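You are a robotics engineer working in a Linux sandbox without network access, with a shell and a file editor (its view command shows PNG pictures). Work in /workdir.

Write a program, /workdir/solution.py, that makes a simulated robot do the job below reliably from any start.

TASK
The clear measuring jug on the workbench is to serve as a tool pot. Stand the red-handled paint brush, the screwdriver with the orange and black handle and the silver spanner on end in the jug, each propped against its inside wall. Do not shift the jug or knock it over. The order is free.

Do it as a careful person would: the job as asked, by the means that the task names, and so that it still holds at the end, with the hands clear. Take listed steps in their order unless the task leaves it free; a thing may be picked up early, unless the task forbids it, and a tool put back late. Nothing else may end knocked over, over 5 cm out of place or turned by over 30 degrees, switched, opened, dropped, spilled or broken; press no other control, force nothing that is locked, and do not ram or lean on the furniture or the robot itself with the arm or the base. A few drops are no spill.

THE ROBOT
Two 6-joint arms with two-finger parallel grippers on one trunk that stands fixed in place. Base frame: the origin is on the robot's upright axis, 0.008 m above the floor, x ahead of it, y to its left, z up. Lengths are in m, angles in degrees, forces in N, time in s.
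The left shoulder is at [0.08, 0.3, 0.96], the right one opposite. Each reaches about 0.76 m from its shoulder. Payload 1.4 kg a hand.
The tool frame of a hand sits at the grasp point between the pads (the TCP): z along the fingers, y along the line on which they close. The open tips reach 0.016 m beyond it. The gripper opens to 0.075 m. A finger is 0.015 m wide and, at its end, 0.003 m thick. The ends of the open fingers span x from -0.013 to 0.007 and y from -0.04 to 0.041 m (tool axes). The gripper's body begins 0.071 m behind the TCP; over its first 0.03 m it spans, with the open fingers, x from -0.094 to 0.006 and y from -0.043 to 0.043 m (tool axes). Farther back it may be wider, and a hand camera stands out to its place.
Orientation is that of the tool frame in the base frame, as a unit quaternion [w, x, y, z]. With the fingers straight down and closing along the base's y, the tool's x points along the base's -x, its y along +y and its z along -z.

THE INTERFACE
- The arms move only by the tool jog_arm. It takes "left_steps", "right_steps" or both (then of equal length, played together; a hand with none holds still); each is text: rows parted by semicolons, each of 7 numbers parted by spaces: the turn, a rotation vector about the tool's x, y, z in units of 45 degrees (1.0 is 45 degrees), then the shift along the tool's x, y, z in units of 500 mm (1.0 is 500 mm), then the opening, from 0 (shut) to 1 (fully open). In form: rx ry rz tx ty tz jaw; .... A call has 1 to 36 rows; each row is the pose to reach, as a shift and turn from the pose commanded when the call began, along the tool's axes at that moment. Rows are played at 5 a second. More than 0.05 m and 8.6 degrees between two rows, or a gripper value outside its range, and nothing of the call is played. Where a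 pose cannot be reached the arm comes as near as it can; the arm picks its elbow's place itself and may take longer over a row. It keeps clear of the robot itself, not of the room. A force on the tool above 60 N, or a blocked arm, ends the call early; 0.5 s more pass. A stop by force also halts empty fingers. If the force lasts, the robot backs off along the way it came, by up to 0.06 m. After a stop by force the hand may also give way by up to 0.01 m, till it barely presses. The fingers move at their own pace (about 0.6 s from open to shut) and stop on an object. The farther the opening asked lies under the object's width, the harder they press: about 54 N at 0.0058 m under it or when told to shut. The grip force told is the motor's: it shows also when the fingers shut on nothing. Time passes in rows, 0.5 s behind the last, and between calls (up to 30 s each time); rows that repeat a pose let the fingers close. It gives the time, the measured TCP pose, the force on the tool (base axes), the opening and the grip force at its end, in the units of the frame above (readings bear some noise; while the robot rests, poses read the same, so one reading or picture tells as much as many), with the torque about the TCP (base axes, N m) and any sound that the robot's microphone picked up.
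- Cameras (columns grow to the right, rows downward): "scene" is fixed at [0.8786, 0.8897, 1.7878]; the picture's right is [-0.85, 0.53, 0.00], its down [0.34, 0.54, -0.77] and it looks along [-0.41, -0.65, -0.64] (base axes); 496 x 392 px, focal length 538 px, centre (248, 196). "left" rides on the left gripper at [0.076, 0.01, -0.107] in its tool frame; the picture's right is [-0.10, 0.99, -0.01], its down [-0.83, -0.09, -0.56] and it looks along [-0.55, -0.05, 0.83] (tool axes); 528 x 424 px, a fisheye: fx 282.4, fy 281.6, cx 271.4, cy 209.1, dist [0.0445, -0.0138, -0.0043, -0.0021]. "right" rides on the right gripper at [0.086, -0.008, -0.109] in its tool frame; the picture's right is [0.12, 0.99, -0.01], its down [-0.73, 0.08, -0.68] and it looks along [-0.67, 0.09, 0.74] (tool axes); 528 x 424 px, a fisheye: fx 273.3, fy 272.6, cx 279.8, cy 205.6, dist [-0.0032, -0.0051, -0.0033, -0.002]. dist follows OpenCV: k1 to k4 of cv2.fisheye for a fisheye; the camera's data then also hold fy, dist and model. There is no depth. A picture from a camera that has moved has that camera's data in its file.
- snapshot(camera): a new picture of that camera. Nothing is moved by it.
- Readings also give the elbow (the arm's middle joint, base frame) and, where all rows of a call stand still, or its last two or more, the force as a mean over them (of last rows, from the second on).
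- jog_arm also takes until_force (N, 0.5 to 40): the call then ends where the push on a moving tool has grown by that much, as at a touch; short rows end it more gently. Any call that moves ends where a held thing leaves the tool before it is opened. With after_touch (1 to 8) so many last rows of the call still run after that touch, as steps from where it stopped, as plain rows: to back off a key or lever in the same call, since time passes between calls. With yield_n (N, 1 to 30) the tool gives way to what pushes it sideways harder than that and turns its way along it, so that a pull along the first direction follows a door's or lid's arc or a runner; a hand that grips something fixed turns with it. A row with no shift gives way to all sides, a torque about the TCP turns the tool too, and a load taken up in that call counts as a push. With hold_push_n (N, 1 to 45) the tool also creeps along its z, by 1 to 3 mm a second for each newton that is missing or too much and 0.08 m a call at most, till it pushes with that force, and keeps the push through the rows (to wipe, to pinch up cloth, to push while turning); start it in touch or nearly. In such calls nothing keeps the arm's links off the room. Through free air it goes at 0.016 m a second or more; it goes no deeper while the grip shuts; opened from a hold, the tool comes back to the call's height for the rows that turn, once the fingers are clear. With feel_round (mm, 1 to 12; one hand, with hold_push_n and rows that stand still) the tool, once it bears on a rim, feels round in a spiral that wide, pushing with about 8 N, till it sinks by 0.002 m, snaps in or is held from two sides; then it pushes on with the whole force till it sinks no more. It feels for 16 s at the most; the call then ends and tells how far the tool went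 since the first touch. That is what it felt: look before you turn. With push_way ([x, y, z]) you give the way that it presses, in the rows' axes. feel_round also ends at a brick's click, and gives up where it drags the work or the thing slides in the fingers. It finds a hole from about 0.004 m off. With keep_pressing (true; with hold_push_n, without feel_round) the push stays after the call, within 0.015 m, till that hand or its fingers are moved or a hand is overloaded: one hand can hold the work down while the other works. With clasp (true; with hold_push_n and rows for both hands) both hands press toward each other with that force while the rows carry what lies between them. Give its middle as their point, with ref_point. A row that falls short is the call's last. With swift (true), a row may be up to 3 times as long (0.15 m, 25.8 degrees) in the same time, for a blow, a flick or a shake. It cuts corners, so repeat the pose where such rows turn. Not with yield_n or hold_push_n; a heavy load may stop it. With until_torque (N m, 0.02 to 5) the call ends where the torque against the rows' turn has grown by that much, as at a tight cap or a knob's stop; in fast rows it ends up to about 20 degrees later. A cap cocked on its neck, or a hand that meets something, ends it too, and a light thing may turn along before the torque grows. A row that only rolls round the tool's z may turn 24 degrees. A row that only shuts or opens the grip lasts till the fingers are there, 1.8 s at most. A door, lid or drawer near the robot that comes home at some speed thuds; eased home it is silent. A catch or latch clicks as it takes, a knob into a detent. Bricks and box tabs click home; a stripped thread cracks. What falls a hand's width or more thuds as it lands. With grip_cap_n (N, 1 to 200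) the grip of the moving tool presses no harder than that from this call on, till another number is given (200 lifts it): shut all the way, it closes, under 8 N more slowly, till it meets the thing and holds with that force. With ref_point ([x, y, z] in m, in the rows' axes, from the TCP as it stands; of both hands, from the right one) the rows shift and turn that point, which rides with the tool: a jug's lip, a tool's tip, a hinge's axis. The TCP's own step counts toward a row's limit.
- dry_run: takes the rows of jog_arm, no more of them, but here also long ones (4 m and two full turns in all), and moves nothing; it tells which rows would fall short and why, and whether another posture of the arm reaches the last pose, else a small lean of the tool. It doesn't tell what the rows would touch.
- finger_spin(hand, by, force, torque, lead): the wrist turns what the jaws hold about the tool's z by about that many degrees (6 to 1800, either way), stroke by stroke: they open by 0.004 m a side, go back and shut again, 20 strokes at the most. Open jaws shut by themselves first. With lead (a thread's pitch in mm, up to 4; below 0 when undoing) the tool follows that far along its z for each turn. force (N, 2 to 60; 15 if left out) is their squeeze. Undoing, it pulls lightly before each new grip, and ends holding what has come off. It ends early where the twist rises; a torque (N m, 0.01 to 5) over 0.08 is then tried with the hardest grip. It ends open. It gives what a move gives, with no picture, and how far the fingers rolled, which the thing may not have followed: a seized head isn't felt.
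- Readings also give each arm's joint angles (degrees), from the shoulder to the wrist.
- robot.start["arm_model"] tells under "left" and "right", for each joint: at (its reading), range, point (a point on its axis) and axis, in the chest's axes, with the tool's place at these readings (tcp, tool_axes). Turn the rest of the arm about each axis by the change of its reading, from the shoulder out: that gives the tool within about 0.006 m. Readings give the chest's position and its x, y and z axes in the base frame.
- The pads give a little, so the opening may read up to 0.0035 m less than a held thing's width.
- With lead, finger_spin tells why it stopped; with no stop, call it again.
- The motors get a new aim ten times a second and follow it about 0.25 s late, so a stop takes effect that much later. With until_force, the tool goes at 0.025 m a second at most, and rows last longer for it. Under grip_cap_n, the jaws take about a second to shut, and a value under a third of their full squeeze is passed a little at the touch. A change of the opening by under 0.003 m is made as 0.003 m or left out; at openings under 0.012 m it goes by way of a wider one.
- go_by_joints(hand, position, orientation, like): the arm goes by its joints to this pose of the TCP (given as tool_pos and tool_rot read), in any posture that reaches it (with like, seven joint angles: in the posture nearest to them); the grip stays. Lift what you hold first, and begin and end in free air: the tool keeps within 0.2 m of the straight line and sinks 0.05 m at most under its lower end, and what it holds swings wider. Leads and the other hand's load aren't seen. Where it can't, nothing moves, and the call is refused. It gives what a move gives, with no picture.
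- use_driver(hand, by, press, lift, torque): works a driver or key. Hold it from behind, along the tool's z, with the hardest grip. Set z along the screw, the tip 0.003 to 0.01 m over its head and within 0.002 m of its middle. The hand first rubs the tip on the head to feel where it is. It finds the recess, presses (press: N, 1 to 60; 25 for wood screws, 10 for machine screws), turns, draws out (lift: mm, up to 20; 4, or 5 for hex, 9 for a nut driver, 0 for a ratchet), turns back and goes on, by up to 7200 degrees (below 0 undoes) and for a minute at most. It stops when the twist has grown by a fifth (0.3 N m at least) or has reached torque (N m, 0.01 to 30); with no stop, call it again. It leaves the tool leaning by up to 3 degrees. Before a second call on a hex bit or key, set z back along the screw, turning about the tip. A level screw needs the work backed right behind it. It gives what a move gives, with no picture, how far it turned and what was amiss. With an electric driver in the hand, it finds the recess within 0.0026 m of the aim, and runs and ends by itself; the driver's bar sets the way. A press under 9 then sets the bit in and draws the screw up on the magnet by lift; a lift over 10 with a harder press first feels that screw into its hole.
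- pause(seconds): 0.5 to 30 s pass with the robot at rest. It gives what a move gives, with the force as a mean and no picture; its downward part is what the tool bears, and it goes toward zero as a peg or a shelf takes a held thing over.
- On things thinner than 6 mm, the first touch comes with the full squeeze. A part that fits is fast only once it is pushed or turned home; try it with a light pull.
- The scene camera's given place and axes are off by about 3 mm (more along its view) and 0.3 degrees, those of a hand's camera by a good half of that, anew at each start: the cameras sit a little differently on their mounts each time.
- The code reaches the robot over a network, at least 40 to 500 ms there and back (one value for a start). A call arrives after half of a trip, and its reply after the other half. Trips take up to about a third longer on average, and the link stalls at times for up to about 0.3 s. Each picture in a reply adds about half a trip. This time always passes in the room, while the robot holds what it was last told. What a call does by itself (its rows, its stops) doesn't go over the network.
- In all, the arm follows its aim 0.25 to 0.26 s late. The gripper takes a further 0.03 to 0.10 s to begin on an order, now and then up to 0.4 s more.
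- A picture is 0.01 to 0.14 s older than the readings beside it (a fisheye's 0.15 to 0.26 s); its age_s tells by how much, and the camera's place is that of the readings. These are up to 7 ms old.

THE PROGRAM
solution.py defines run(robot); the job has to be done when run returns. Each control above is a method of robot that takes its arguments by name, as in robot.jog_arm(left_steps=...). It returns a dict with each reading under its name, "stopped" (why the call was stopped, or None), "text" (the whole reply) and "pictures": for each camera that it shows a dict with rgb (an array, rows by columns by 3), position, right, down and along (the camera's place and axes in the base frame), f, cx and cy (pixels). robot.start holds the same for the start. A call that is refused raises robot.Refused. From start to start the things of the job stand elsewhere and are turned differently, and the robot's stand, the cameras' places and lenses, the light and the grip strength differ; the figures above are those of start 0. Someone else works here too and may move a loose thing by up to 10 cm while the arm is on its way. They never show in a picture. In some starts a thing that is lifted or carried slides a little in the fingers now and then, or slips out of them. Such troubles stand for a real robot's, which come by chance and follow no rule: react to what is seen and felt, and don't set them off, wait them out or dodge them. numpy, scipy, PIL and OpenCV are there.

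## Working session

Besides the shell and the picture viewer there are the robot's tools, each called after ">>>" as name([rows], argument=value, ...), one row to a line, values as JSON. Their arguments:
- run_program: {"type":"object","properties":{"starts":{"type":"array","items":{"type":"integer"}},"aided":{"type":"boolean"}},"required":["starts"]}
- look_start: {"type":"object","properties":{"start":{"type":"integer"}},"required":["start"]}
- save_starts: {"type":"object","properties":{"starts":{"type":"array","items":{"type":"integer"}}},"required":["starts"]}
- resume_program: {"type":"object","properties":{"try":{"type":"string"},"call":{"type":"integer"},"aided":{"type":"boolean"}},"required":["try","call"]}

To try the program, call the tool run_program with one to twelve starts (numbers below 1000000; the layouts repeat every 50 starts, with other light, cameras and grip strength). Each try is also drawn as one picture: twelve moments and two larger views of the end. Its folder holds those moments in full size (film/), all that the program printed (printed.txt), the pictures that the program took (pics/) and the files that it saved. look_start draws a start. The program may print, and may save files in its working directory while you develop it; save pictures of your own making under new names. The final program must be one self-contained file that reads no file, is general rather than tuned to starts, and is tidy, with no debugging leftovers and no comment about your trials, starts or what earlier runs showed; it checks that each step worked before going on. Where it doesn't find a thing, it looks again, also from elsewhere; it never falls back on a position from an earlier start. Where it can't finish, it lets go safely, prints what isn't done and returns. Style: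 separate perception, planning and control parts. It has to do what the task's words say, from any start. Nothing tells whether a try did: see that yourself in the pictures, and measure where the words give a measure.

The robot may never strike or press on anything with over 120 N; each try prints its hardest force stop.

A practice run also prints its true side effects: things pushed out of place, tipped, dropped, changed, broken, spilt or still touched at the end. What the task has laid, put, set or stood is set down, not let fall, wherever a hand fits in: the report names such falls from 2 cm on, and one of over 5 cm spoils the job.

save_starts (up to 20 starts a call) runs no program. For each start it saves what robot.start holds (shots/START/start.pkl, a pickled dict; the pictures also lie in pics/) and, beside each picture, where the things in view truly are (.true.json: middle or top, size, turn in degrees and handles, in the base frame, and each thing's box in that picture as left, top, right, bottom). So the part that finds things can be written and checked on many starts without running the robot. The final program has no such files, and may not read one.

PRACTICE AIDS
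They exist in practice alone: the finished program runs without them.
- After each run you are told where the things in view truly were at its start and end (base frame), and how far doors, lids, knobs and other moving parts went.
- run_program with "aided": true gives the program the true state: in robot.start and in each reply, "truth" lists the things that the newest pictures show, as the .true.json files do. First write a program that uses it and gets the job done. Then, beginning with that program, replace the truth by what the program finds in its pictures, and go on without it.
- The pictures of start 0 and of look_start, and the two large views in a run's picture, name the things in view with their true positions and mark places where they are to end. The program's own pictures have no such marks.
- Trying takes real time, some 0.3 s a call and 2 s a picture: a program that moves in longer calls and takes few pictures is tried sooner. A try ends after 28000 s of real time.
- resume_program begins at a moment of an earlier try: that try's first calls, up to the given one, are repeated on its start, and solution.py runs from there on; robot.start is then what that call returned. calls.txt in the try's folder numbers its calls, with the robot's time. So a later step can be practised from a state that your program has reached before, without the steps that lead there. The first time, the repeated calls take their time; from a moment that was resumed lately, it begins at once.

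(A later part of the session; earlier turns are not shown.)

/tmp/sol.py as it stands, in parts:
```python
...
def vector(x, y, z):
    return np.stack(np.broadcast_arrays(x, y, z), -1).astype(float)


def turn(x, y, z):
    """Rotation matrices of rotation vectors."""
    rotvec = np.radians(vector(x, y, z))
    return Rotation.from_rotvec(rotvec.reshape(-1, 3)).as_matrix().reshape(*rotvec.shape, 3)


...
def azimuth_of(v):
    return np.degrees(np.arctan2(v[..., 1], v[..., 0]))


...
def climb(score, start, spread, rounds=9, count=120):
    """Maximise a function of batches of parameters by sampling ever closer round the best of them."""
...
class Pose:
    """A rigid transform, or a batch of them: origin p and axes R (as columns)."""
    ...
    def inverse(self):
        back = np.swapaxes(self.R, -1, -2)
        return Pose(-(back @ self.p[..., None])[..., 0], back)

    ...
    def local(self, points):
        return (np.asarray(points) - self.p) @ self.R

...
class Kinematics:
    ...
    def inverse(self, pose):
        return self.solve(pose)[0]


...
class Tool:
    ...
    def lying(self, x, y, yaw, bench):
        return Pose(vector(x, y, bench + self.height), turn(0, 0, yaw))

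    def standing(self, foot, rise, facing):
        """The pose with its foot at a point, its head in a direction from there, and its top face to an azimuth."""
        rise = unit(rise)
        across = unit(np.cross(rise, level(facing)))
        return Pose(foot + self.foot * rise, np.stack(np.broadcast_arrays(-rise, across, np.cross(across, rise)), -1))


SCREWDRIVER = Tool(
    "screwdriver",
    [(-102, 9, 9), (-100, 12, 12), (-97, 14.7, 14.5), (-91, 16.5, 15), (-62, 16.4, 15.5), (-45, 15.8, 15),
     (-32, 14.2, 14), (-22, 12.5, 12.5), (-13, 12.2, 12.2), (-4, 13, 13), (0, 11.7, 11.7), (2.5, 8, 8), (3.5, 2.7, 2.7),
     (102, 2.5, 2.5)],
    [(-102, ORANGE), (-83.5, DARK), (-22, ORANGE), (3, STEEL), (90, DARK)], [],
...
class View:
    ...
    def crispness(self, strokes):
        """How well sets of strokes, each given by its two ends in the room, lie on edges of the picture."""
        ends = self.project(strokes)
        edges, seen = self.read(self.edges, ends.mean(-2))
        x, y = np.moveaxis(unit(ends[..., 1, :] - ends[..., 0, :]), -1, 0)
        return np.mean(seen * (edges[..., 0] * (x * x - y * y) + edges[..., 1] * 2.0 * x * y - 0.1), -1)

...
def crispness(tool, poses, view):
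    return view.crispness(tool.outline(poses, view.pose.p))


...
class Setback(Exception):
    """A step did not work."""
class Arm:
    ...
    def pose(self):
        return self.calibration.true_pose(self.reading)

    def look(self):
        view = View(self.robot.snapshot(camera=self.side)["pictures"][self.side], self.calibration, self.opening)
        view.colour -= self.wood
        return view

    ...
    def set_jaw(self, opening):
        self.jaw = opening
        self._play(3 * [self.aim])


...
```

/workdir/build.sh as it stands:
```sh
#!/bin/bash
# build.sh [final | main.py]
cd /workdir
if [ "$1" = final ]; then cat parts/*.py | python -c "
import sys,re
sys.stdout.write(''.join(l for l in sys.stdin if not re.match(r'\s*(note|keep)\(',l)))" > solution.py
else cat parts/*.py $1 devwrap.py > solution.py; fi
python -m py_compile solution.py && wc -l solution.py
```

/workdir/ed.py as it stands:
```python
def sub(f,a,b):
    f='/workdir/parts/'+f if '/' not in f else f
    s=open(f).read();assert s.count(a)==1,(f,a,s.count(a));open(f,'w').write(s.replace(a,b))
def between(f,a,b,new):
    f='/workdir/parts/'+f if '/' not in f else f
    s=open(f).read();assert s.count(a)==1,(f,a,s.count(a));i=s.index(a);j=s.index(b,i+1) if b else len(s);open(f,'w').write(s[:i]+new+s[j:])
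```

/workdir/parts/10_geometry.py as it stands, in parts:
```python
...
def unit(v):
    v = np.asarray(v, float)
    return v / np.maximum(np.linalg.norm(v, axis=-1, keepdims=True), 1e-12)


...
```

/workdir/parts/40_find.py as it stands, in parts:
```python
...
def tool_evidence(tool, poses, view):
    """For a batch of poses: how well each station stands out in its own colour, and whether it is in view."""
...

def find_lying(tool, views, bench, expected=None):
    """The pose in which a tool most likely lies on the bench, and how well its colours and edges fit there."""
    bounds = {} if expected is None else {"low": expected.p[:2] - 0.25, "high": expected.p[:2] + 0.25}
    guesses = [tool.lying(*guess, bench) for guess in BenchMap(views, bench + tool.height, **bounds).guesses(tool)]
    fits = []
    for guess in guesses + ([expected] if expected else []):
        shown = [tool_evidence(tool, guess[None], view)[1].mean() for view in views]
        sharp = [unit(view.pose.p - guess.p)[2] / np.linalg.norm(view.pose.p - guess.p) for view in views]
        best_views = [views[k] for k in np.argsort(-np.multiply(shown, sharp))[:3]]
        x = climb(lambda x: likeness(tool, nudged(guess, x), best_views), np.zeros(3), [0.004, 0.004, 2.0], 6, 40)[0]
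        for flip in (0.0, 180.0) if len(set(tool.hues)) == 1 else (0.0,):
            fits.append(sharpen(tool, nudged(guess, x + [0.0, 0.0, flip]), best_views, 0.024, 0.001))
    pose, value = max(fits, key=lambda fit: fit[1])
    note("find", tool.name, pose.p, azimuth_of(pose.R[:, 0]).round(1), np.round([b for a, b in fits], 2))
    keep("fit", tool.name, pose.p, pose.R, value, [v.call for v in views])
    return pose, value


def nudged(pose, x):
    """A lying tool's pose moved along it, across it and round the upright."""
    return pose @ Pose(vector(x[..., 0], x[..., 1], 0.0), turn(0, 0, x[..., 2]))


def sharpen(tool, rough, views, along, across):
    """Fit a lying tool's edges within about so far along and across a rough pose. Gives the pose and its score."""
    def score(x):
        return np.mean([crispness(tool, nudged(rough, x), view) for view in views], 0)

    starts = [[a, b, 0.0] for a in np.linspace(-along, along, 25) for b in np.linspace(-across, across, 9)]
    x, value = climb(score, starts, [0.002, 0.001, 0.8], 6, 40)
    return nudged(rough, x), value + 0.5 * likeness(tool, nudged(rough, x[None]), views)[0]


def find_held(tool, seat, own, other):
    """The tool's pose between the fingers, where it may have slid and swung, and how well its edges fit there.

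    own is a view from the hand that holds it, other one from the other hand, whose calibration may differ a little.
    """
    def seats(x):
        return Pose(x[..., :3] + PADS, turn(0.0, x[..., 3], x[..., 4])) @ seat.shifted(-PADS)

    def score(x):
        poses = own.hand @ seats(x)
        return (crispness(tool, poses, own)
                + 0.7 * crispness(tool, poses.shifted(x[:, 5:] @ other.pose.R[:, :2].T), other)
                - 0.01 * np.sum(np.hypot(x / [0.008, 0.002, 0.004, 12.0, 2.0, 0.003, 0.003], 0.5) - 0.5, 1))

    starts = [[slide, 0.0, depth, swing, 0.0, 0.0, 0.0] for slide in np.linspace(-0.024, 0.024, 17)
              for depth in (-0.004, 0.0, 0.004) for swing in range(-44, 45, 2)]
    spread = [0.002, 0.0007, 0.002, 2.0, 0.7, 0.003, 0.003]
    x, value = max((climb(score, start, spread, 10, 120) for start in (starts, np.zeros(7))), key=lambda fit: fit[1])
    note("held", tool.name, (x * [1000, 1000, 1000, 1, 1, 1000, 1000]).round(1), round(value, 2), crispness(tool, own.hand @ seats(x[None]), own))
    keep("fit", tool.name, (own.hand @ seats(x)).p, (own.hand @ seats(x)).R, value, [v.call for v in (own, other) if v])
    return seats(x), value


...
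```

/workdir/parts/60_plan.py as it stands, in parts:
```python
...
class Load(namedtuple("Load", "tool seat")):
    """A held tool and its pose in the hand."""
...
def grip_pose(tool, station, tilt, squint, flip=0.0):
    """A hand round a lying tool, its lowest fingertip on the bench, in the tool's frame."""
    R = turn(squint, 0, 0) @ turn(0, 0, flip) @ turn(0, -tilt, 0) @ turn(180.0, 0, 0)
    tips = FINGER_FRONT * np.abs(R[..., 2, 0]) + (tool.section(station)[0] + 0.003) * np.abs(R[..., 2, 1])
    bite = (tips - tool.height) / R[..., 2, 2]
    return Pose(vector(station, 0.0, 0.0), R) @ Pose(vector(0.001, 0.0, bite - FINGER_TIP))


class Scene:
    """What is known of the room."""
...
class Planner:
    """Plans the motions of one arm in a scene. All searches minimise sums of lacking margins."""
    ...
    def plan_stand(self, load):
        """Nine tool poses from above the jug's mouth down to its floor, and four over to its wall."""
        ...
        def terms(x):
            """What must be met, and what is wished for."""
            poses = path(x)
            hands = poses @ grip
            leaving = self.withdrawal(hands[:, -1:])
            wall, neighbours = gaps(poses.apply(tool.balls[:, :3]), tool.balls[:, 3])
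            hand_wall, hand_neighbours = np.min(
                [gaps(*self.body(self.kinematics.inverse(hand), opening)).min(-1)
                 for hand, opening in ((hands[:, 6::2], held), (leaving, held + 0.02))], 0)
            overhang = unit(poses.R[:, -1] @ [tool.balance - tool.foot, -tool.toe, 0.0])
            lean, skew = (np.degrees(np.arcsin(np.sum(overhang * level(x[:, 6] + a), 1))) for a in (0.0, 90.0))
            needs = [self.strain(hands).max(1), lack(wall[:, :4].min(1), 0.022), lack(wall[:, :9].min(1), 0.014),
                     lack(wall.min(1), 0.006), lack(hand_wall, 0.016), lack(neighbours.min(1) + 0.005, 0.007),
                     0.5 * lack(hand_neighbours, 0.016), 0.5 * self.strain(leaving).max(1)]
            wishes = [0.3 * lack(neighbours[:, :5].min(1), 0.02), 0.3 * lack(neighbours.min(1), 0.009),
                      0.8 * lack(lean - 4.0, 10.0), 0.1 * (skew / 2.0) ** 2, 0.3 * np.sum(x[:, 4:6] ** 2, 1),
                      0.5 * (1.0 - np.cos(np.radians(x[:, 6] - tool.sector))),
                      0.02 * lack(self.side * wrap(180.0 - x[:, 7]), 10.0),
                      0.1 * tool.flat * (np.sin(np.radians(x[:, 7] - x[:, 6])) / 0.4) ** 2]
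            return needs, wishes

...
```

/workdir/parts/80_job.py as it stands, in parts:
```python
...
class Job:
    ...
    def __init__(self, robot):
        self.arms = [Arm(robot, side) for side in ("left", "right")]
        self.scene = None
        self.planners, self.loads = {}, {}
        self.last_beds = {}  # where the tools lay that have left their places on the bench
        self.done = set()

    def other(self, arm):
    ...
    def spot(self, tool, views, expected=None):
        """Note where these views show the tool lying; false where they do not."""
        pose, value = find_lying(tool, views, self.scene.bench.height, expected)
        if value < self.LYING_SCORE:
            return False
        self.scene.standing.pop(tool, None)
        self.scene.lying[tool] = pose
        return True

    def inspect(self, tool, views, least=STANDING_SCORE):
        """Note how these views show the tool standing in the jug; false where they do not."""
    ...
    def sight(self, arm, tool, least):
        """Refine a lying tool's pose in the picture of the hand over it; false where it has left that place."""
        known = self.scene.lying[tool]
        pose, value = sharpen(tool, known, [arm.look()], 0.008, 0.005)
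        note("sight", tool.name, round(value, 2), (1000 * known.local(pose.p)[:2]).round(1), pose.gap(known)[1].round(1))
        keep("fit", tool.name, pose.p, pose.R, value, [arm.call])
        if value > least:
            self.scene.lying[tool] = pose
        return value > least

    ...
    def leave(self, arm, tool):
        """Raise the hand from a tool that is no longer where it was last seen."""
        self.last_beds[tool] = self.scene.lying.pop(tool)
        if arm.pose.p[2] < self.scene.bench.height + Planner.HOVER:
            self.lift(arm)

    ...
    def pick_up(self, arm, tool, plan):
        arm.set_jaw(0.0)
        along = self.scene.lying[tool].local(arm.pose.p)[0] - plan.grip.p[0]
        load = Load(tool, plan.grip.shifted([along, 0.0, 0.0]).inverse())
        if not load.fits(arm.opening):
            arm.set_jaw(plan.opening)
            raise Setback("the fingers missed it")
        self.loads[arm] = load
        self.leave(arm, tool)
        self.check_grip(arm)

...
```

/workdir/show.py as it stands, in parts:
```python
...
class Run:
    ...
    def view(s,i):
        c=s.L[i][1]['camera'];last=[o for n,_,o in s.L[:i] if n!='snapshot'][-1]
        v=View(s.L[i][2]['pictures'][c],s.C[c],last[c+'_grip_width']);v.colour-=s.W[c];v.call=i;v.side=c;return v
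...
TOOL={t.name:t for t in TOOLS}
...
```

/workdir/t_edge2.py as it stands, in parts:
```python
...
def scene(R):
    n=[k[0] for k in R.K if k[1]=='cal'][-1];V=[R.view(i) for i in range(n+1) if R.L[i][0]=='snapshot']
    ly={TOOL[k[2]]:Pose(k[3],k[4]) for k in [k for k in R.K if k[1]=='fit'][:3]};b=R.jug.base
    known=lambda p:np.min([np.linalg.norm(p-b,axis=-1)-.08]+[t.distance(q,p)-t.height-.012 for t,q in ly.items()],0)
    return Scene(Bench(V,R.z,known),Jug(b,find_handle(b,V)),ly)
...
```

View /workdir/pics/a.png

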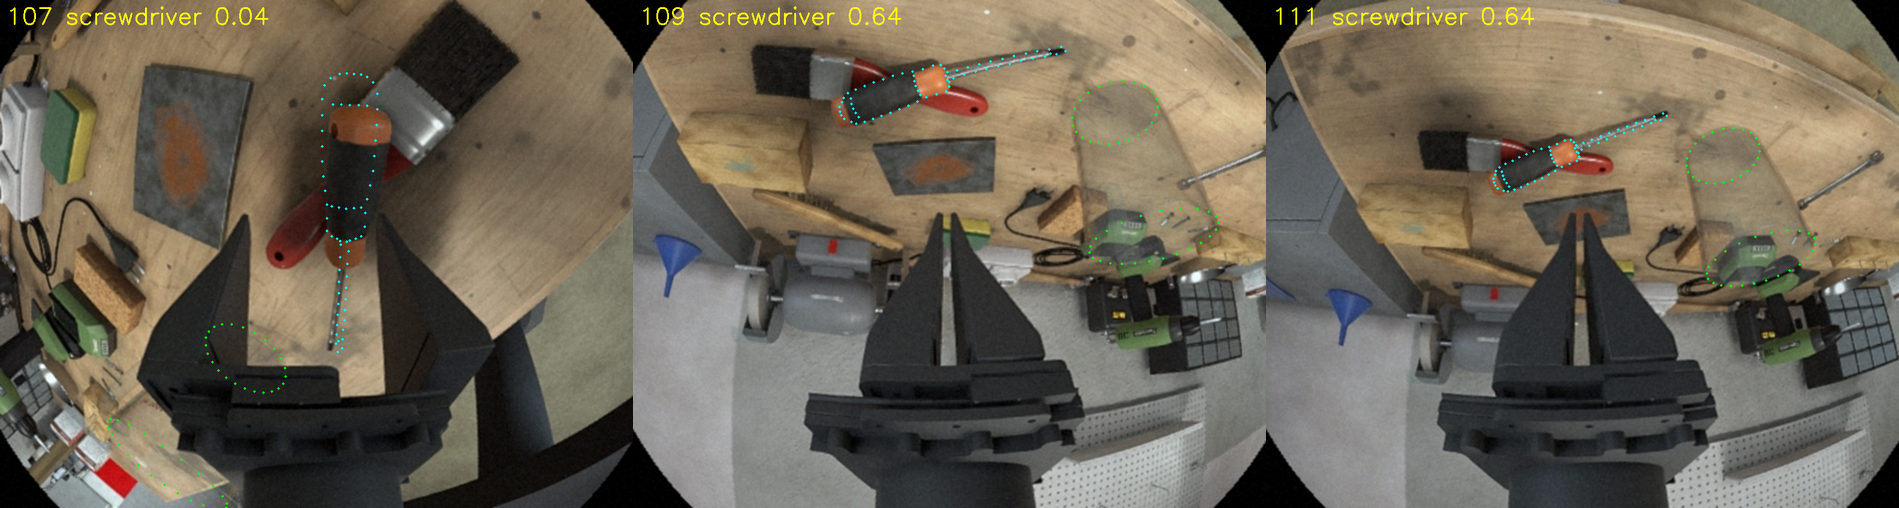

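```bash
cd /workdir && python tl.py '017_start29' 'stand |standing' | tail -22; cat > t_prop.py <<'E'
from show import *
def propped(tool,pose,x):
    head,foot=np.abs(x[...,3]),np.abs(x[...,4])
    return pose @ Pose(vector(x[...,0],x[...,1],(head+foot)/2),turn(0,0,x[...,2])@turn(0,np.degrees((head-foot)/(tool.foot-tool.head)),0))
for run in sorted(glob.glob('runs/'+sys.argv[1])):
    R=Run(run)
    for k in R.K:
        if k[1]=='fit' and len(k[6])==2 and abs(k[4][2,2]-1)<1e-6 and k[5]>0.3:
            tool=TOOL[k[2]];pose=Pose(k[3],k[4]);views=[R.view(i) for i in k[6]]
            def score(x): return np.mean([crispness(tool,propped(tool,pose,x),v) for v in views],0)
            eye=pose.local(np.mean([v.pose.p for v in views],0));eye=eye/eye[2]
            L=tool.foot-tool.head
            starts=[[eye[0]*(h+f)/2,eye[1]*(h+f)/2,np.degrees(eye[1]*(f-h)/L),h,f] for h in np.arange(0,.041,.005) for f in np.arange(0,.041,.005)]
            x,v=climb(score,starts,[.002,.002,.8,.004,.004],8,60)
            print(run[5:],k[0],k[2],'flat %.2f prop %.2f'%(score(np.zeros((1,5)))[0],v),(x*[1000,1000,1,1000,1000]).round(1))
E
OMP_NUM_THREADS=1 python t_prop.py '01[5-7]*' | awk '!/017_start29/ || n++<6'
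```

```text
== runs/017_start29
98 stand screwdriver [ -0.003 -0. 0.001 0.007 0.002 -0.004 4.722 -146.747] [0. 0. 0. 0. 0. 0. 0. 0.] [0. 0. 0. 0. 0. 0. 0. 0.]
334 stand paint brush [ -0.002 -0.006 -0.007 -0.01 -0.062 -0.087 -102.645 -107.896] [0. 0. 0. 0. 0. 0. 0. 0.] [0. 0. 0. 0. 0. 0.01 0. 0.01]
337 stand paint brush [ -0. -0.001 -0.003 -0.013 -0.144 -0.113 -103.358 -107.968] [0. 0. 0. 0. 0. 0. 0. 0.] [0. 0. 0. 0. 0.01 0.01 0. 0. ]
367 release paint brush foot over floor -3, centre err [ 4. -3.  4.]
373 standing paint brush [ 0.014 0.03 -0.013 -0.051 251.215 0.001] [0.62 0.46 0.17 0.32 0.54]
420 stand spanner [ -0.025 0.004 -0.03 0.012 0.068 -0.018 158.695 157.784] [0. 0.05 0. 0. 0.1 0. 0. 0. ] [0.01 0.13 0.22 0. 0. 0.14 0. 0. ]
449 release spanner foot over floor -4, centre err [ 5. -4. -0.]
455 standing paint brush [ 0.015 0.03 -0.013 -0.05 -109.005 0.001] [0.54 0.34 0.18 0.18 0.55]
455 standing spanner [ -0.022 -0. -0.047 0.015 157.207 -0.003] [0.24 0.13 0.11 0.13 0.24]
455 standing spanner [ -0.017 0.007 -0.047 0.014 147.059 0.001] [0.41 0.39 0.38 0.32 0.43]
477 stand screwdriver [ 0.03 -0.008 0.03 -0.011 -0.055 -0.113 -10.264 -186.828] [0. 0.01 0.11 0. 0. 0.09 0.02 0. ] [0.01 0.31 1.31 0.04 0. 0.02 0.06 0. ]
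480 stand screwdriver [ 0.03 -0.01 0.031 -0.009 -0.093 -0.075 -10.352 -181.857] [0. 0.02 0.12 0. 0. 0.08 0. 0. ] [0. 0.3 1.32 0.09 0. 0.02 0.03 0. ]
510 release screwdriver foot over floor -4, centre err [-2. -1.  2.]
516 standing paint brush [ 0.011 0.026 -0.027 -0.046 239.923 0.002] [0.58 0.57 0.26 0.18 0.57]
516 standing spanner [ -0.027 0.001 -0.047 0.015 157.466 -0.002] [0.23 0.13 0.2 0.07 0.22]
516 standing screwdriver [ 0.034 -0.033 0.005 0.03 56.104 -0.009] [ 0.13 0.09 0.12 0.05 -0.04]
516 standing screwdriver [ 0.022 0.026 -0.024 0.024 190.972 -0.003] [0.3 0.17 0.12 0.11 0.02]
015_start12 169 spanner flat 0.53 prop 0.53 [ 0. -0. -0.  0.  0.]
015_start12 191 spanner flat 0.53 prop 0.53 [ 0. -0. -0.  0.  0.]
015_start16 152 paint brush flat 0.73 prop 0.73 [-0.1  0.1  0.   0.   0.4]
015_start16 254 spanner flat 0.53 prop 0.53 [-0. -0. -0.  0.  0.]
015_start16 276 spanner flat 0.53 prop 0.53 [-0. -0. -0.  0.  0.]
015_start22 56 screwdriver flat 0.44 prop 0.44 [-0. -0. -0.  0.  0.]
015_start22 209 spanner flat 0.49 prop 0.49 [-0. -0. -0.  0.  0.]
015_start24 71 screwdriver flat 0.50 prop 0.50 [-0. -0. -0.  0.  0.]
015_start24 132 paint brush flat 0.52 prop 0.57 [ 0.7 -2.7 -1.4 -0.   9.5]
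015_start25 106 paint brush flat 0.66 prop 0.68 [-0.3  0.9  0.5  0.   3.3]
015_start25 128 paint brush flat 0.69 prop 0.71 [-0.5  1.   0.4 -0.   4.5]
016_start24 116 paint brush flat 0.56 prop 0.64 [ 1.8 -3.4 -1.6  0.  10.9]
016_start24 247 spanner flat 0.42 prop 0.42 [-0. -0. -0.  0.  0.]
016_start29 133 paint brush flat 0.62 prop 0.71 [ 1.4 -4.2 -1.8 -0.  12.2]
016_start29 271 spanner flat 0.55 prop 0.55 [ 0. -0. -0.  0.  0.]
016_start30 202 spanner flat 0.49 prop 0.49 [-1.1  0.1 -0.   4.7 -0.3]
016_start30 225 spanner flat 0.50 prop 0.50 [-0.  0.  0.  0.  0.]
016_start31 179 spanner flat 0.43 prop 0.43 [ 0.  -0.2  0.3  0.4  1.1]
016_start32 213 spanner flat 0.61 prop 0.61 [ 0. -0. -0.  0.  0.]
016_start32 269 spanner flat 0.59 prop 0.59 [ 0.1 -0.4  0.1  1.2  0.5]
016_start34 207 spanner flat 0.49 prop 0.49 [-1.6 -0.4  0.1  3.4  0. ]
017_start29 104 screwdriver flat 0.27 prop 0.37 [ 6.6  9.4  1.8 11.  12.7]
017_start29 111 screwdriver flat 0.41 prop 0.47 [ 2.2  6.  -3.3 15.3  0.1]
017_start29 118 screwdriver flat 0.45 prop 0.53 [ 1.9  5.9 -3.3 15.3 -0. ]
017_start29 125 screwdriver flat 0.41 prop 0.52 [ 2.3  6.1 -3.5 15.9 -0. ]
017_start29 132 screwdriver flat 0.44 prop 0.54 [ 2.2  6.3 -3.4 15.4 -0.3]
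017_start29 139 screwdriver flat 0.43 prop 0.50 [ 2.   6.  -3.1 15.  -0. ]
017_start37 56 screwdriver flat 0.59 prop 0.59 [0. 0. 0. 0. 0.]
017_start37 182 spanner flat 0.43 prop 0.44 [ 3.8 -1.3 -0.3  4.7  9.5]
017_start38 106 paint brush flat 0.48 prop 0.54 [-0.9  0.5  0.2  0.1  5.1]
017_start51 70 screwdriver flat 0.58 prop 0.58 [ 0. -0. -0.  0.  0.]
017_start51 91 screwdriver flat 0.56 prop 0.56 [ 0. -0. -0.  0.  0.]
017_start51 160 paint brush flat 0.58 prop 0.62 [ 1.8 -2.9 -1.3  0.   8.7]
017_start51 212 paint brush flat 0.72 prop 0.73 [-0.3  0.1  0.1  0.  -1.5]
017_start51 315 spanner flat 0.41 prop 0.41 [-0. -0. -0.  0.  0.]
017_start54 56 screwdriver flat 0.53 prop 0.53 [-0.  0.  0.  0.  0.]
017_start56 71 screwdriver flat 0.58 prop 0.58 [0. 0. 0. 0. 0.]
017_start56 173 paint brush flat 0.54 prop 0.54 [-0.3  0.1 -0.1  0.2  1.1]
017_start56 195 paint brush flat 0.63 prop 0.63 [-0.  0.  0.  0.  0.]
017_start57 56 screwdriver flat 0.51 prop 0.51 [-0. -0. -0.  0.  0.]
```

```bash
cd /workdir && cp -r parts parts_v5 && python - <<'E'
from ed import *
f='parts/40_find.py'
sub(f,'''        shown = [tool_evidence(tool, guess[None], view)[1].mean() for view in views]
        sharp = [unit(view.pose.p - guess.p)[2] / np.linalg.norm(view.pose.p - guess.p) for view in views]
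        best_views = [views[k] for k in np.argsort(-np.multiply(shown, sharp))[:3]]
''','''        best_views = clearest(tool, guess, views)
''')
sub(f,'''def find_lying(tool, views, bench, expected=None):''','''def clearest(tool, pose, views):
    """The three views that show a lying tool best."""
    shown = [tool_evidence(tool, pose[None], view)[1].mean() for view in views]
    sharp = [unit(view.pose.p - pose.p)[2] / np.linalg.norm(view.pose.p - pose.p) for view in views]
    return [views[k] for k in np.argsort(-np.multiply(shown, sharp))[:3]]


def find_lying(tool, views, bench, expected=None):''')
sub(f,'''def find_held(tool, seat, own, other):''','''def find_propped(tool, flat, earlier, view):
    """The pose of a tool that lies on something, from a new view and earlier ones in which it seemed to lie flat."""
    views, length = clearest(tool, flat, earlier), tool.foot - tool.head
    eye = flat.local(views[0].pose.p)

    def poses(x):
        head, foot = np.abs(x[..., 3]), np.abs(x[..., 4])
        pitch = np.degrees((head - foot) / length)
        return nudged(flat, x) @ Pose(vector(0.0, 0.0, (head + foot) / 2), turn(0, pitch, 0))

    def score(x):
        return np.mean([crispness(tool, poses(x), each) for each in views], 0) + crispness(tool, poses(x), view)

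    starts = [[*eye[:2] / eye[2] * (head + foot) / 2, np.degrees(eye[1] / eye[2] * (foot - head) / length), head, foot]
              for head in np.linspace(0.0, 0.04, 17) for foot in np.linspace(0.0, 0.04, 17)]
    return poses(climb(score, starts, [0.002, 0.002, 0.8, 0.003, 0.003], 10, 80)[0])


def find_held(tool, seat, own, other):''')
f='parts/80_job.py'
sub(f,'''        self.done = set()
''','''        self.found_in = {}  # the views in which such tools were found again
        self.done = set()
''')
sub(f,'''        self.scene.lying[tool] = pose
        return True

    def inspect''','''        self.scene.lying[tool], self.found_in[tool] = pose, views
        return True

    def inspect''')
sub(f,'''        known = self.scene.lying[tool]
        pose, value = sharpen(tool, known, [arm.look()], 0.008, 0.005)
''','''        known, earlier, view = self.scene.lying[tool], self.found_in.pop(tool, None), arm.look()
        pose, value = sharpen(tool, known, [view], 0.008, 0.005)
        if value < least and earlier:
            pose, value = sharpen(tool, find_propped(tool, known, earlier, view), [view], 0.004, 0.003)
''')
sub(f,'''            arm.set_jaw(plan.opening)
            raise Setback("the fingers missed it")''','''            arm.set_jaw(plan.opening)
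            self.leave(arm, tool)
            raise Setback("the fingers missed it")''')
E
./build.sh; cat > t_prop.py <<'E'
from show import *
R=Run(glob.glob('runs/017_start29')[0])
F=[k for k in R.K if k[1]=='fit']
for k,n in zip(F,F[1:]):
    if len(k[6])==2 and len(n[6])==1 and n[5]<.38 and k[0]<160:
        tool=TOOL[k[2]];flat=Pose(k[3],k[4]);v=R.view(n[6][0])
        p=find_propped(tool,flat,[R.view(i) for i in k[6]],v)
        p,val=sharpen(tool,p,[v],.004,.003)
        print(k[0],p.p.round(4),p.R[:,0].round(3),round(val,2))
E
OMP_NUM_THREADS=1 python t_prop.py; cat t_st2.py; grep -n "def climb" -A22 parts/10_geometry.py
```

```text
1720 solution.py
104 [ 0.576 -0.186  0.883] [-0.554  0.827 -0.096] 0.31
111 [ 0.576 -0.186  0.882] [-0.553  0.829 -0.087] 0.3
118 [ 0.576 -0.186  0.883] [-0.552  0.829 -0.091] 0.31
125 [ 0.58  -0.189  0.882] [-0.548  0.833 -0.08 ] 0.45
132 [ 0.576 -0.186  0.884] [-0.55   0.829 -0.103] 0.32
139 [ 0.576 -0.186  0.883] [-0.551  0.83  -0.092] 0.32
146 [ 0.575 -0.186  0.883] [-0.556  0.827 -0.085] 0.32
153 [ 0.576 -0.186  0.883] [-0.55  0.83 -0.09] 0.3
from show import *
from multiprocessing import Pool
def one(a):
    run,secs=a;out=[]
    def note(*a):
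        x=a[2];out.append('%s e%3.0f s%4.0f f%4.0f need %.2f wish %.2f'%(a[1][:2],1000*x[:2]@level(x[6])[:2],x[6],x[7],a[3].max(),a[4].sum()))
    sol.note=note
    for t,s in zip(TOOLS,secs): t.sector=s
    R=Run(run);sc=Scene(None,R.jug,{})
    for t in TOOLS:
        c,p=Planner(R.C['left' if t is SPANNER else 'right'],sc).plan_stand(Load(t,grip_pose(t,t.hold,12,0).inverse()))
        sc.standing[t]=p[-1].shifted([0,.003*(t is SCREWDRIVER),0])
    return run[14:]+' %s '%R.jug.base[:2].round(2)+' | '.join(out)
for secs in eval(sys.argv[2]):
    print(secs)
    for l in Pool(2).map(one,[(r,secs) for r in sorted(glob.glob('runs/'+sys.argv[1]))]): print(l)
64:def climb(score, start, spread, rounds=9, count=120):
65-    """Maximise a function of batches of parameters by sampling ever closer round the best of them."""
66-    rng = np.random.default_rng(0)
67-    elite = np.atleast_2d(np.array(start, float))
68-    for shrink in np.geomspace(1.0, 0.04, rounds):
69-        trials = elite[rng.integers(len(elite), size=count)] + shrink * rng.normal(size=(count, len(spread))) * spread
70-        trials = np.vstack([elite, elite.mean(0), trials])
71-        values = score(trials)
72-        elite = trials[np.argsort(-values)[:8]]
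73-    return elite[0], float(values.max())
74-
75-
76-class Pose:
77-    """A rigid transform, or a batch of them: origin p and axes R (as columns)."""
78-
79-    def __init__(self, p=(0.0, 0.0, 0.0), R=np.eye(3)):
80-        shape = np.broadcast_shapes(np.shape(p)[:-1], np.shape(R)[:-2])
81-        self.p = np.broadcast_to(np.asarray(p, float), (*shape, 3))
82-        self.R = np.array(np.broadcast_to(R, (*shape, 3, 3)), float)
83-
84-    def __getitem__(self, index):
85-        return Pose(self.p[index], self.R[index])
86-
```

```bash
cd /workdir && sed -i 's/\[view\], 0.004, 0.003)/[view], 0.008, 0.005)/' parts/80_job.py && ./build.sh && sed -i 's/.004,.003)/.008,.005);ims.append(overlay(v,tool,p,"%.2f"%val))/; s/^F=/ims=[];F=/' t_prop.py && echo "mont(ims[:3],'pics/a.png',3,.5)" >> t_prop.py && OMP_NUM_THREADS=1 python t_prop.py
```

```text
1720 solution.py
104 [ 0.576 -0.186  0.883] [-0.555  0.827 -0.096] 0.31
111 [ 0.576 -0.186  0.882] [-0.553  0.828 -0.087] 0.3
118 [ 0.576 -0.186  0.883] [-0.551  0.829 -0.091] 0.31
125 [ 0.58  -0.189  0.882] [-0.541  0.837 -0.08 ] 0.55
132 [ 0.576 -0.186  0.884] [-0.55   0.829 -0.103] 0.32
139 [ 0.576 -0.186  0.883] [-0.551  0.83  -0.092] 0.32
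146 [ 0.575 -0.186  0.883] [-0.556  0.827 -0.085] 0.32
153 [ 0.576 -0.186  0.883] [-0.55  0.83 -0.09] 0.3
```

View /workdir/pics/a.png

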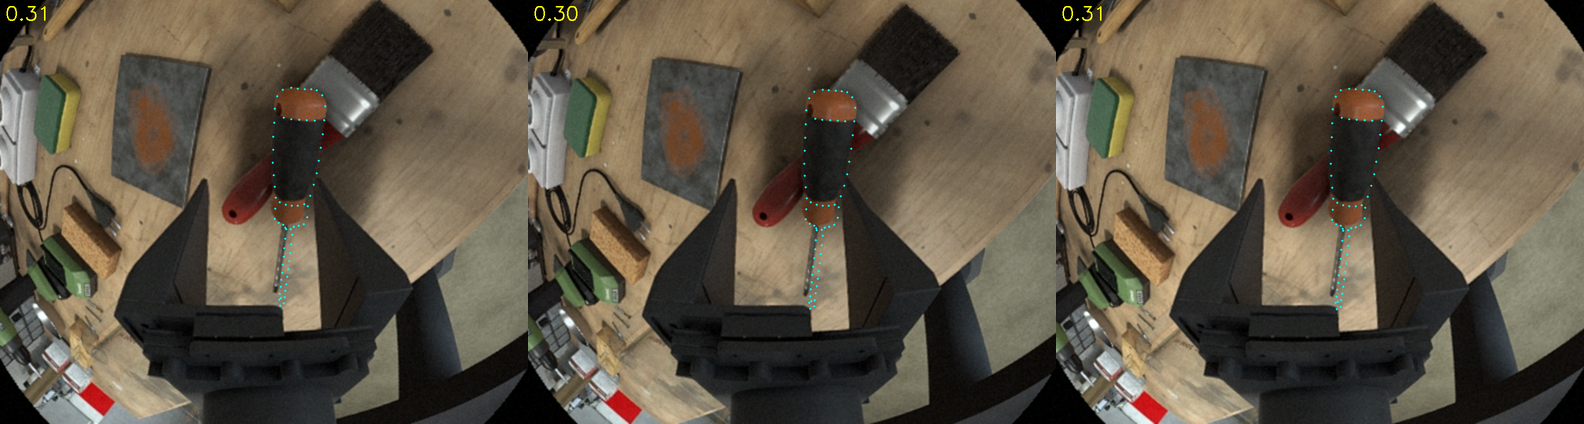

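```bash
cd /workdir && python - <<'E'
from ed import *
sub('parts/40_find.py','''    starts = [[a, b, 0.0] for a in np.linspace(-along, along, 25) for b in np.linspace(-across, across, 9)]
''','''    starts = [[a, b, yaw] for a in np.linspace(-along, along, 25) for b in np.linspace(-across, across, 9)
              for yaw in ((-2.0, 0.0, 2.0) if across > 0.002 else (0.0,))]
''')
E
./build.sh; OMP_NUM_THREADS=1 python t_prop.py; cat > t_last.py <<'E'
from show import *
R=Run(glob.glob('runs/017_start29')[0])
sc=Scene(None,R.jug,{})
for k in R.K:
    if k[1]=='fit' and k[0]==455: sc.standing[TOOL[k[2]]]=Pose(k[3],k[4])
def note(*a): print(*a)
sol.note=note
t=SCREWDRIVER
for s in ('right','left'):
    c,p=Planner(R.C[s],sc).plan_stand(Load(t,grip_pose(t,t.hold,12,0).inverse()))
    print(c,np.degrees(np.arccos(-p[-1].R[2,0])),azimuth_of(-p[-1].R[:,0]))
E
OMP_NUM_THREADS=1 python t_last.py
sed -i 's|0.8 \* lack(lean - 4.0, 10.0), 0.1 \* (skew / 2.0) \*\* 2, 0.3|0.8 * lack(lean - 4.0, 10.0), 0.7 * np.tanh((skew / 5.3) ** 2), 0.3|' parts/60_plan.py; ./build.sh; OMP_NUM_THREADS=1 python t_last.py
```

```text
1721 solution.py
104 [ 0.579 -0.185  0.884] [-0.514  0.852 -0.096] 0.61
111 [ 0.579 -0.184  0.882] [-0.514  0.853 -0.087] 0.62
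118 [ 0.579 -0.184  0.883] [-0.513  0.853 -0.091] 0.63
125 [ 0.581 -0.188  0.882] [-0.515  0.853 -0.08 ] 0.69
132 [ 0.579 -0.184  0.884] [-0.513  0.852 -0.103] 0.62
139 [ 0.579 -0.184  0.883] [-0.512  0.854 -0.092] 0.61
146 [ 0.578 -0.184  0.883] [-0.518  0.851 -0.085] 0.61
153 [ 0.579 -0.184  0.883] [-0.512  0.854 -0.09 ] 0.6
stand screwdriver [   0.029   -0.011    0.031   -0.007   -0.206   -0.077  -12.816 -116.905] [0.   0.05 0.12 0.   0.03 0.1  0.21 0.  ] [0.   0.31 1.34 0.08 0.01 0.02 0.   0.  ]
0.20731129182598715 2.0401706960603834 45.43623228514123
stand screwdriver [ 0.031 -0.004  0.032 -0.002 -0.105  0.237 -4.162 99.565] [0.   0.04 0.13 0.   0.02 0.12 0.   0.  ] [0.   0.33 1.44 0.02 0.02 0.01 0.   0.  ]
0.12838243040627087 1.067812497626655 51.355374667212985
1721 solution.py
stand screwdriver [  -0.031    0.018   -0.005    0.028   -0.083   -0.024   66.649 -173.492] [0.   0.   0.17 0.   0.02 0.   0.   0.  ] [0.   0.21 0.05 0.7  0.   0.26 0.   0.  ]
0.17495342034368214 18.32185675437071 16.134503036330468
stand screwdriver [ -0.031   0.018  -0.003   0.029  -0.051  -0.108  66.159 173.329] [0.   0.   0.16 0.   0.03 0.01 0.   0.  ] [0.   0.22 0.04 0.7  0.   0.26 0.   0.  ]
0.16231684359265688 18.344817101445777 16.040758538089488
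```

```bash
cd /workdir && python - <<'E'
from ed import *
sub('parts/60_plan.py','''0.7 * np.tanh((skew / 5.3) ** 2), 0.3 * np.sum(x[:, 4:6] ** 2, 1),
                      0.5 *''','''0.3 * np.log1p((skew / 3.3) ** 2),
                      0.3 * np.sum(x[:, 4:6] ** 2, 1), 0.5 *''')
E
./build.sh; OMP_NUM_THREADS=1 python t_last.py; sed -i "s/need %.2f wish %.2f'/need %.2f wish %.2f sk %.2f'/; s/a\[4\].sum()))/a[4].sum(),a[4][3]))/" t_st2.py; OMP_NUM_THREADS=1 python t_st2.py '01[67]*' '[(5,-90,115)]'
```

```text
1721 solution.py
stand screwdriver [  -0.031    0.017   -0.008    0.025   -0.037   -0.086   66.806 -173.832] [0.   0.   0.15 0.   0.02 0.01 0.   0.  ] [0.   0.23 0.05 0.88 0.   0.26 0.   0.  ]
0.14514590743095257 18.17731327180626 16.761241865785674
stand screwdriver [ -0.03    0.017  -0.001   0.028  -0.019   0.008  69.468 158.948] [0.   0.   0.1  0.   0.03 0.02 0.   0.  ] [0.   0.24 0.08 0.86 0.   0.28 0.   0.  ]
0.10357368501773011 17.489802015141404 18.560465669933365
(5, -90, 115)
22 [0.54 0.1 ] sc e -2 s -16 f-107 need 0.00 wish 0.04 sk 0.00 | pa e 12 s-115 f-124 need 0.03 wish 0.17 sk 0.00 | sp e 23 s 120 f 119 need 0.14 wish 0.22 sk 0.02
24 [0.43 0.05] sc e -2 s  -6 f -94 need 0.00 wish 0.01 sk 0.00 | pa e 13 s-109 f-116 need 0.02 wish 0.15 sk 0.00 | sp e 20 s 117 f 115 need 0.18 wish 0.12 sk 0.01
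28 [0.51 0.06] sc e -3 s  -4 f -97 need 0.00 wish 0.01 sk 0.00 | pa e 13 s-109 f-115 need 0.01 wish 0.14 sk 0.00 | sp e 20 s 116 f 115 need 0.18 wish 0.11 sk 0.01
29 [ 0.58 -0.  ] sc e -1 s  -8 f-106 need 0.00 wish 0.01 sk 0.00 | pa e 12 s-112 f-120 need 0.02 wish 0.14 sk 0.00 | sp e 20 s 112 f 107 need 0.18 wish 0.11 sk 0.01
30 [0.49 0.09] sc e -4 s   1 f -91 need 0.00 wish 0.00 sk 0.00 | pa e 12 s-102 f-109 need 0.02 wish 0.11 sk 0.00 | sp e 20 s 123 f 121 need 0.18 wish 0.11 sk 0.01
31 [0.57 0.02] sc e -1 s -13 f-105 need 0.00 wish 0.03 sk 0.00 | pa e 12 s-114 f-122 need 0.02 wish 0.15 sk 0.00 | sp e 22 s 114 f 112 need 0.16 wish 0.15 sk 0.01
32 [0.44 0.03] sc e -2 s  -5 f -98 need 0.00 wish 0.01 sk 0.00 | pa e 13 s-108 f-115 need 0.02 wish 0.13 sk 0.00 | sp e 20 s 116 f 110 need 0.18 wish 0.11 sk 0.01
34 [0.52 0.  ] sc e -3 s  -3 f-101 need 0.00 wish 0.00 sk 0.00 | pa e 13 s-109 f-116 need 0.02 wish 0.14 sk 0.00 | sp e 19 s 114 f 108 need 0.19 wish 0.09 sk 0.01
29 [ 0.58 -0.  ] sc e -3 s  -8 f-107 need 0.00 wish 0.01 sk 0.00 | pa e 13 s-111 f-119 need 0.02 wish 0.15 sk 0.00 | sp e 19 s 113 f 107 need 0.19 wish 0.09 sk 0.00
36 [ 0.55 -0.11] sc e -4 s  -3 f-109 need 0.00 wish 0.00 sk 0.00 | pa e 13 s-113 f-121 need 0.01 wish 0.15 sk 0.00 | sp e 19 s 111 f 103 need 0.18 wish 0.10 sk 0.01
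37 [0.52 0.03] sc e -3 s   4 f-102 need 0.00 wish 0.00 sk 0.00 | pa e 12 s-107 f-113 need 0.01 wish 0.12 sk 0.00 | sp e 19 s 117 f 111 need 0.18 wish 0.10 sk 0.01
38 [0.48 0.06] sc e -2 s   3 f -96 need 0.00 wish 0.00 sk 0.00 | pa e 12 s-105 f-111 need 0.01 wish 0.13 sk 0.00 | sp e 20 s 119 f 116 need 0.18 wish 0.10 sk 0.01
51 [0.5  0.11] sc e -3 s   3 f -97 need 0.00 wish 0.00 sk 0.00 | pa e 12 s-103 f-110 need 0.01 wish 0.13 sk 0.00 | sp e 20 s 124 f 122 need 0.18 wish 0.14 sk 0.01
54 [ 0.46 -0.02] sc e -3 s   1 f-100 need 0.00 wish 0.00 sk 0.00 | pa e 13 s-108 f-113 need 0.01 wish 0.12 sk 0.00 | sp e 18 s 113 f 105 need 0.19 wish 0.08 sk 0.01
56 [0.51 0.08] sc e -2 s   3 f-102 need 0.00 wish 0.00 sk 0.00 | pa e 12 s-106 f-113 need 0.01 wish 0.12 sk 0.00 | sp e 21 s 119 f 117 need 0.18 wish 0.12 sk 0.01
57 [0.43 0.03] sc e -4 s   1 f -95 need 0.00 wish 0.00 sk 0.00 | pa e 12 s-104 f-111 need 0.02 wish 0.13 sk 0.00 | sp e 19 s 117 f 112 need 0.19 wish 0.08 sk 0.00
```

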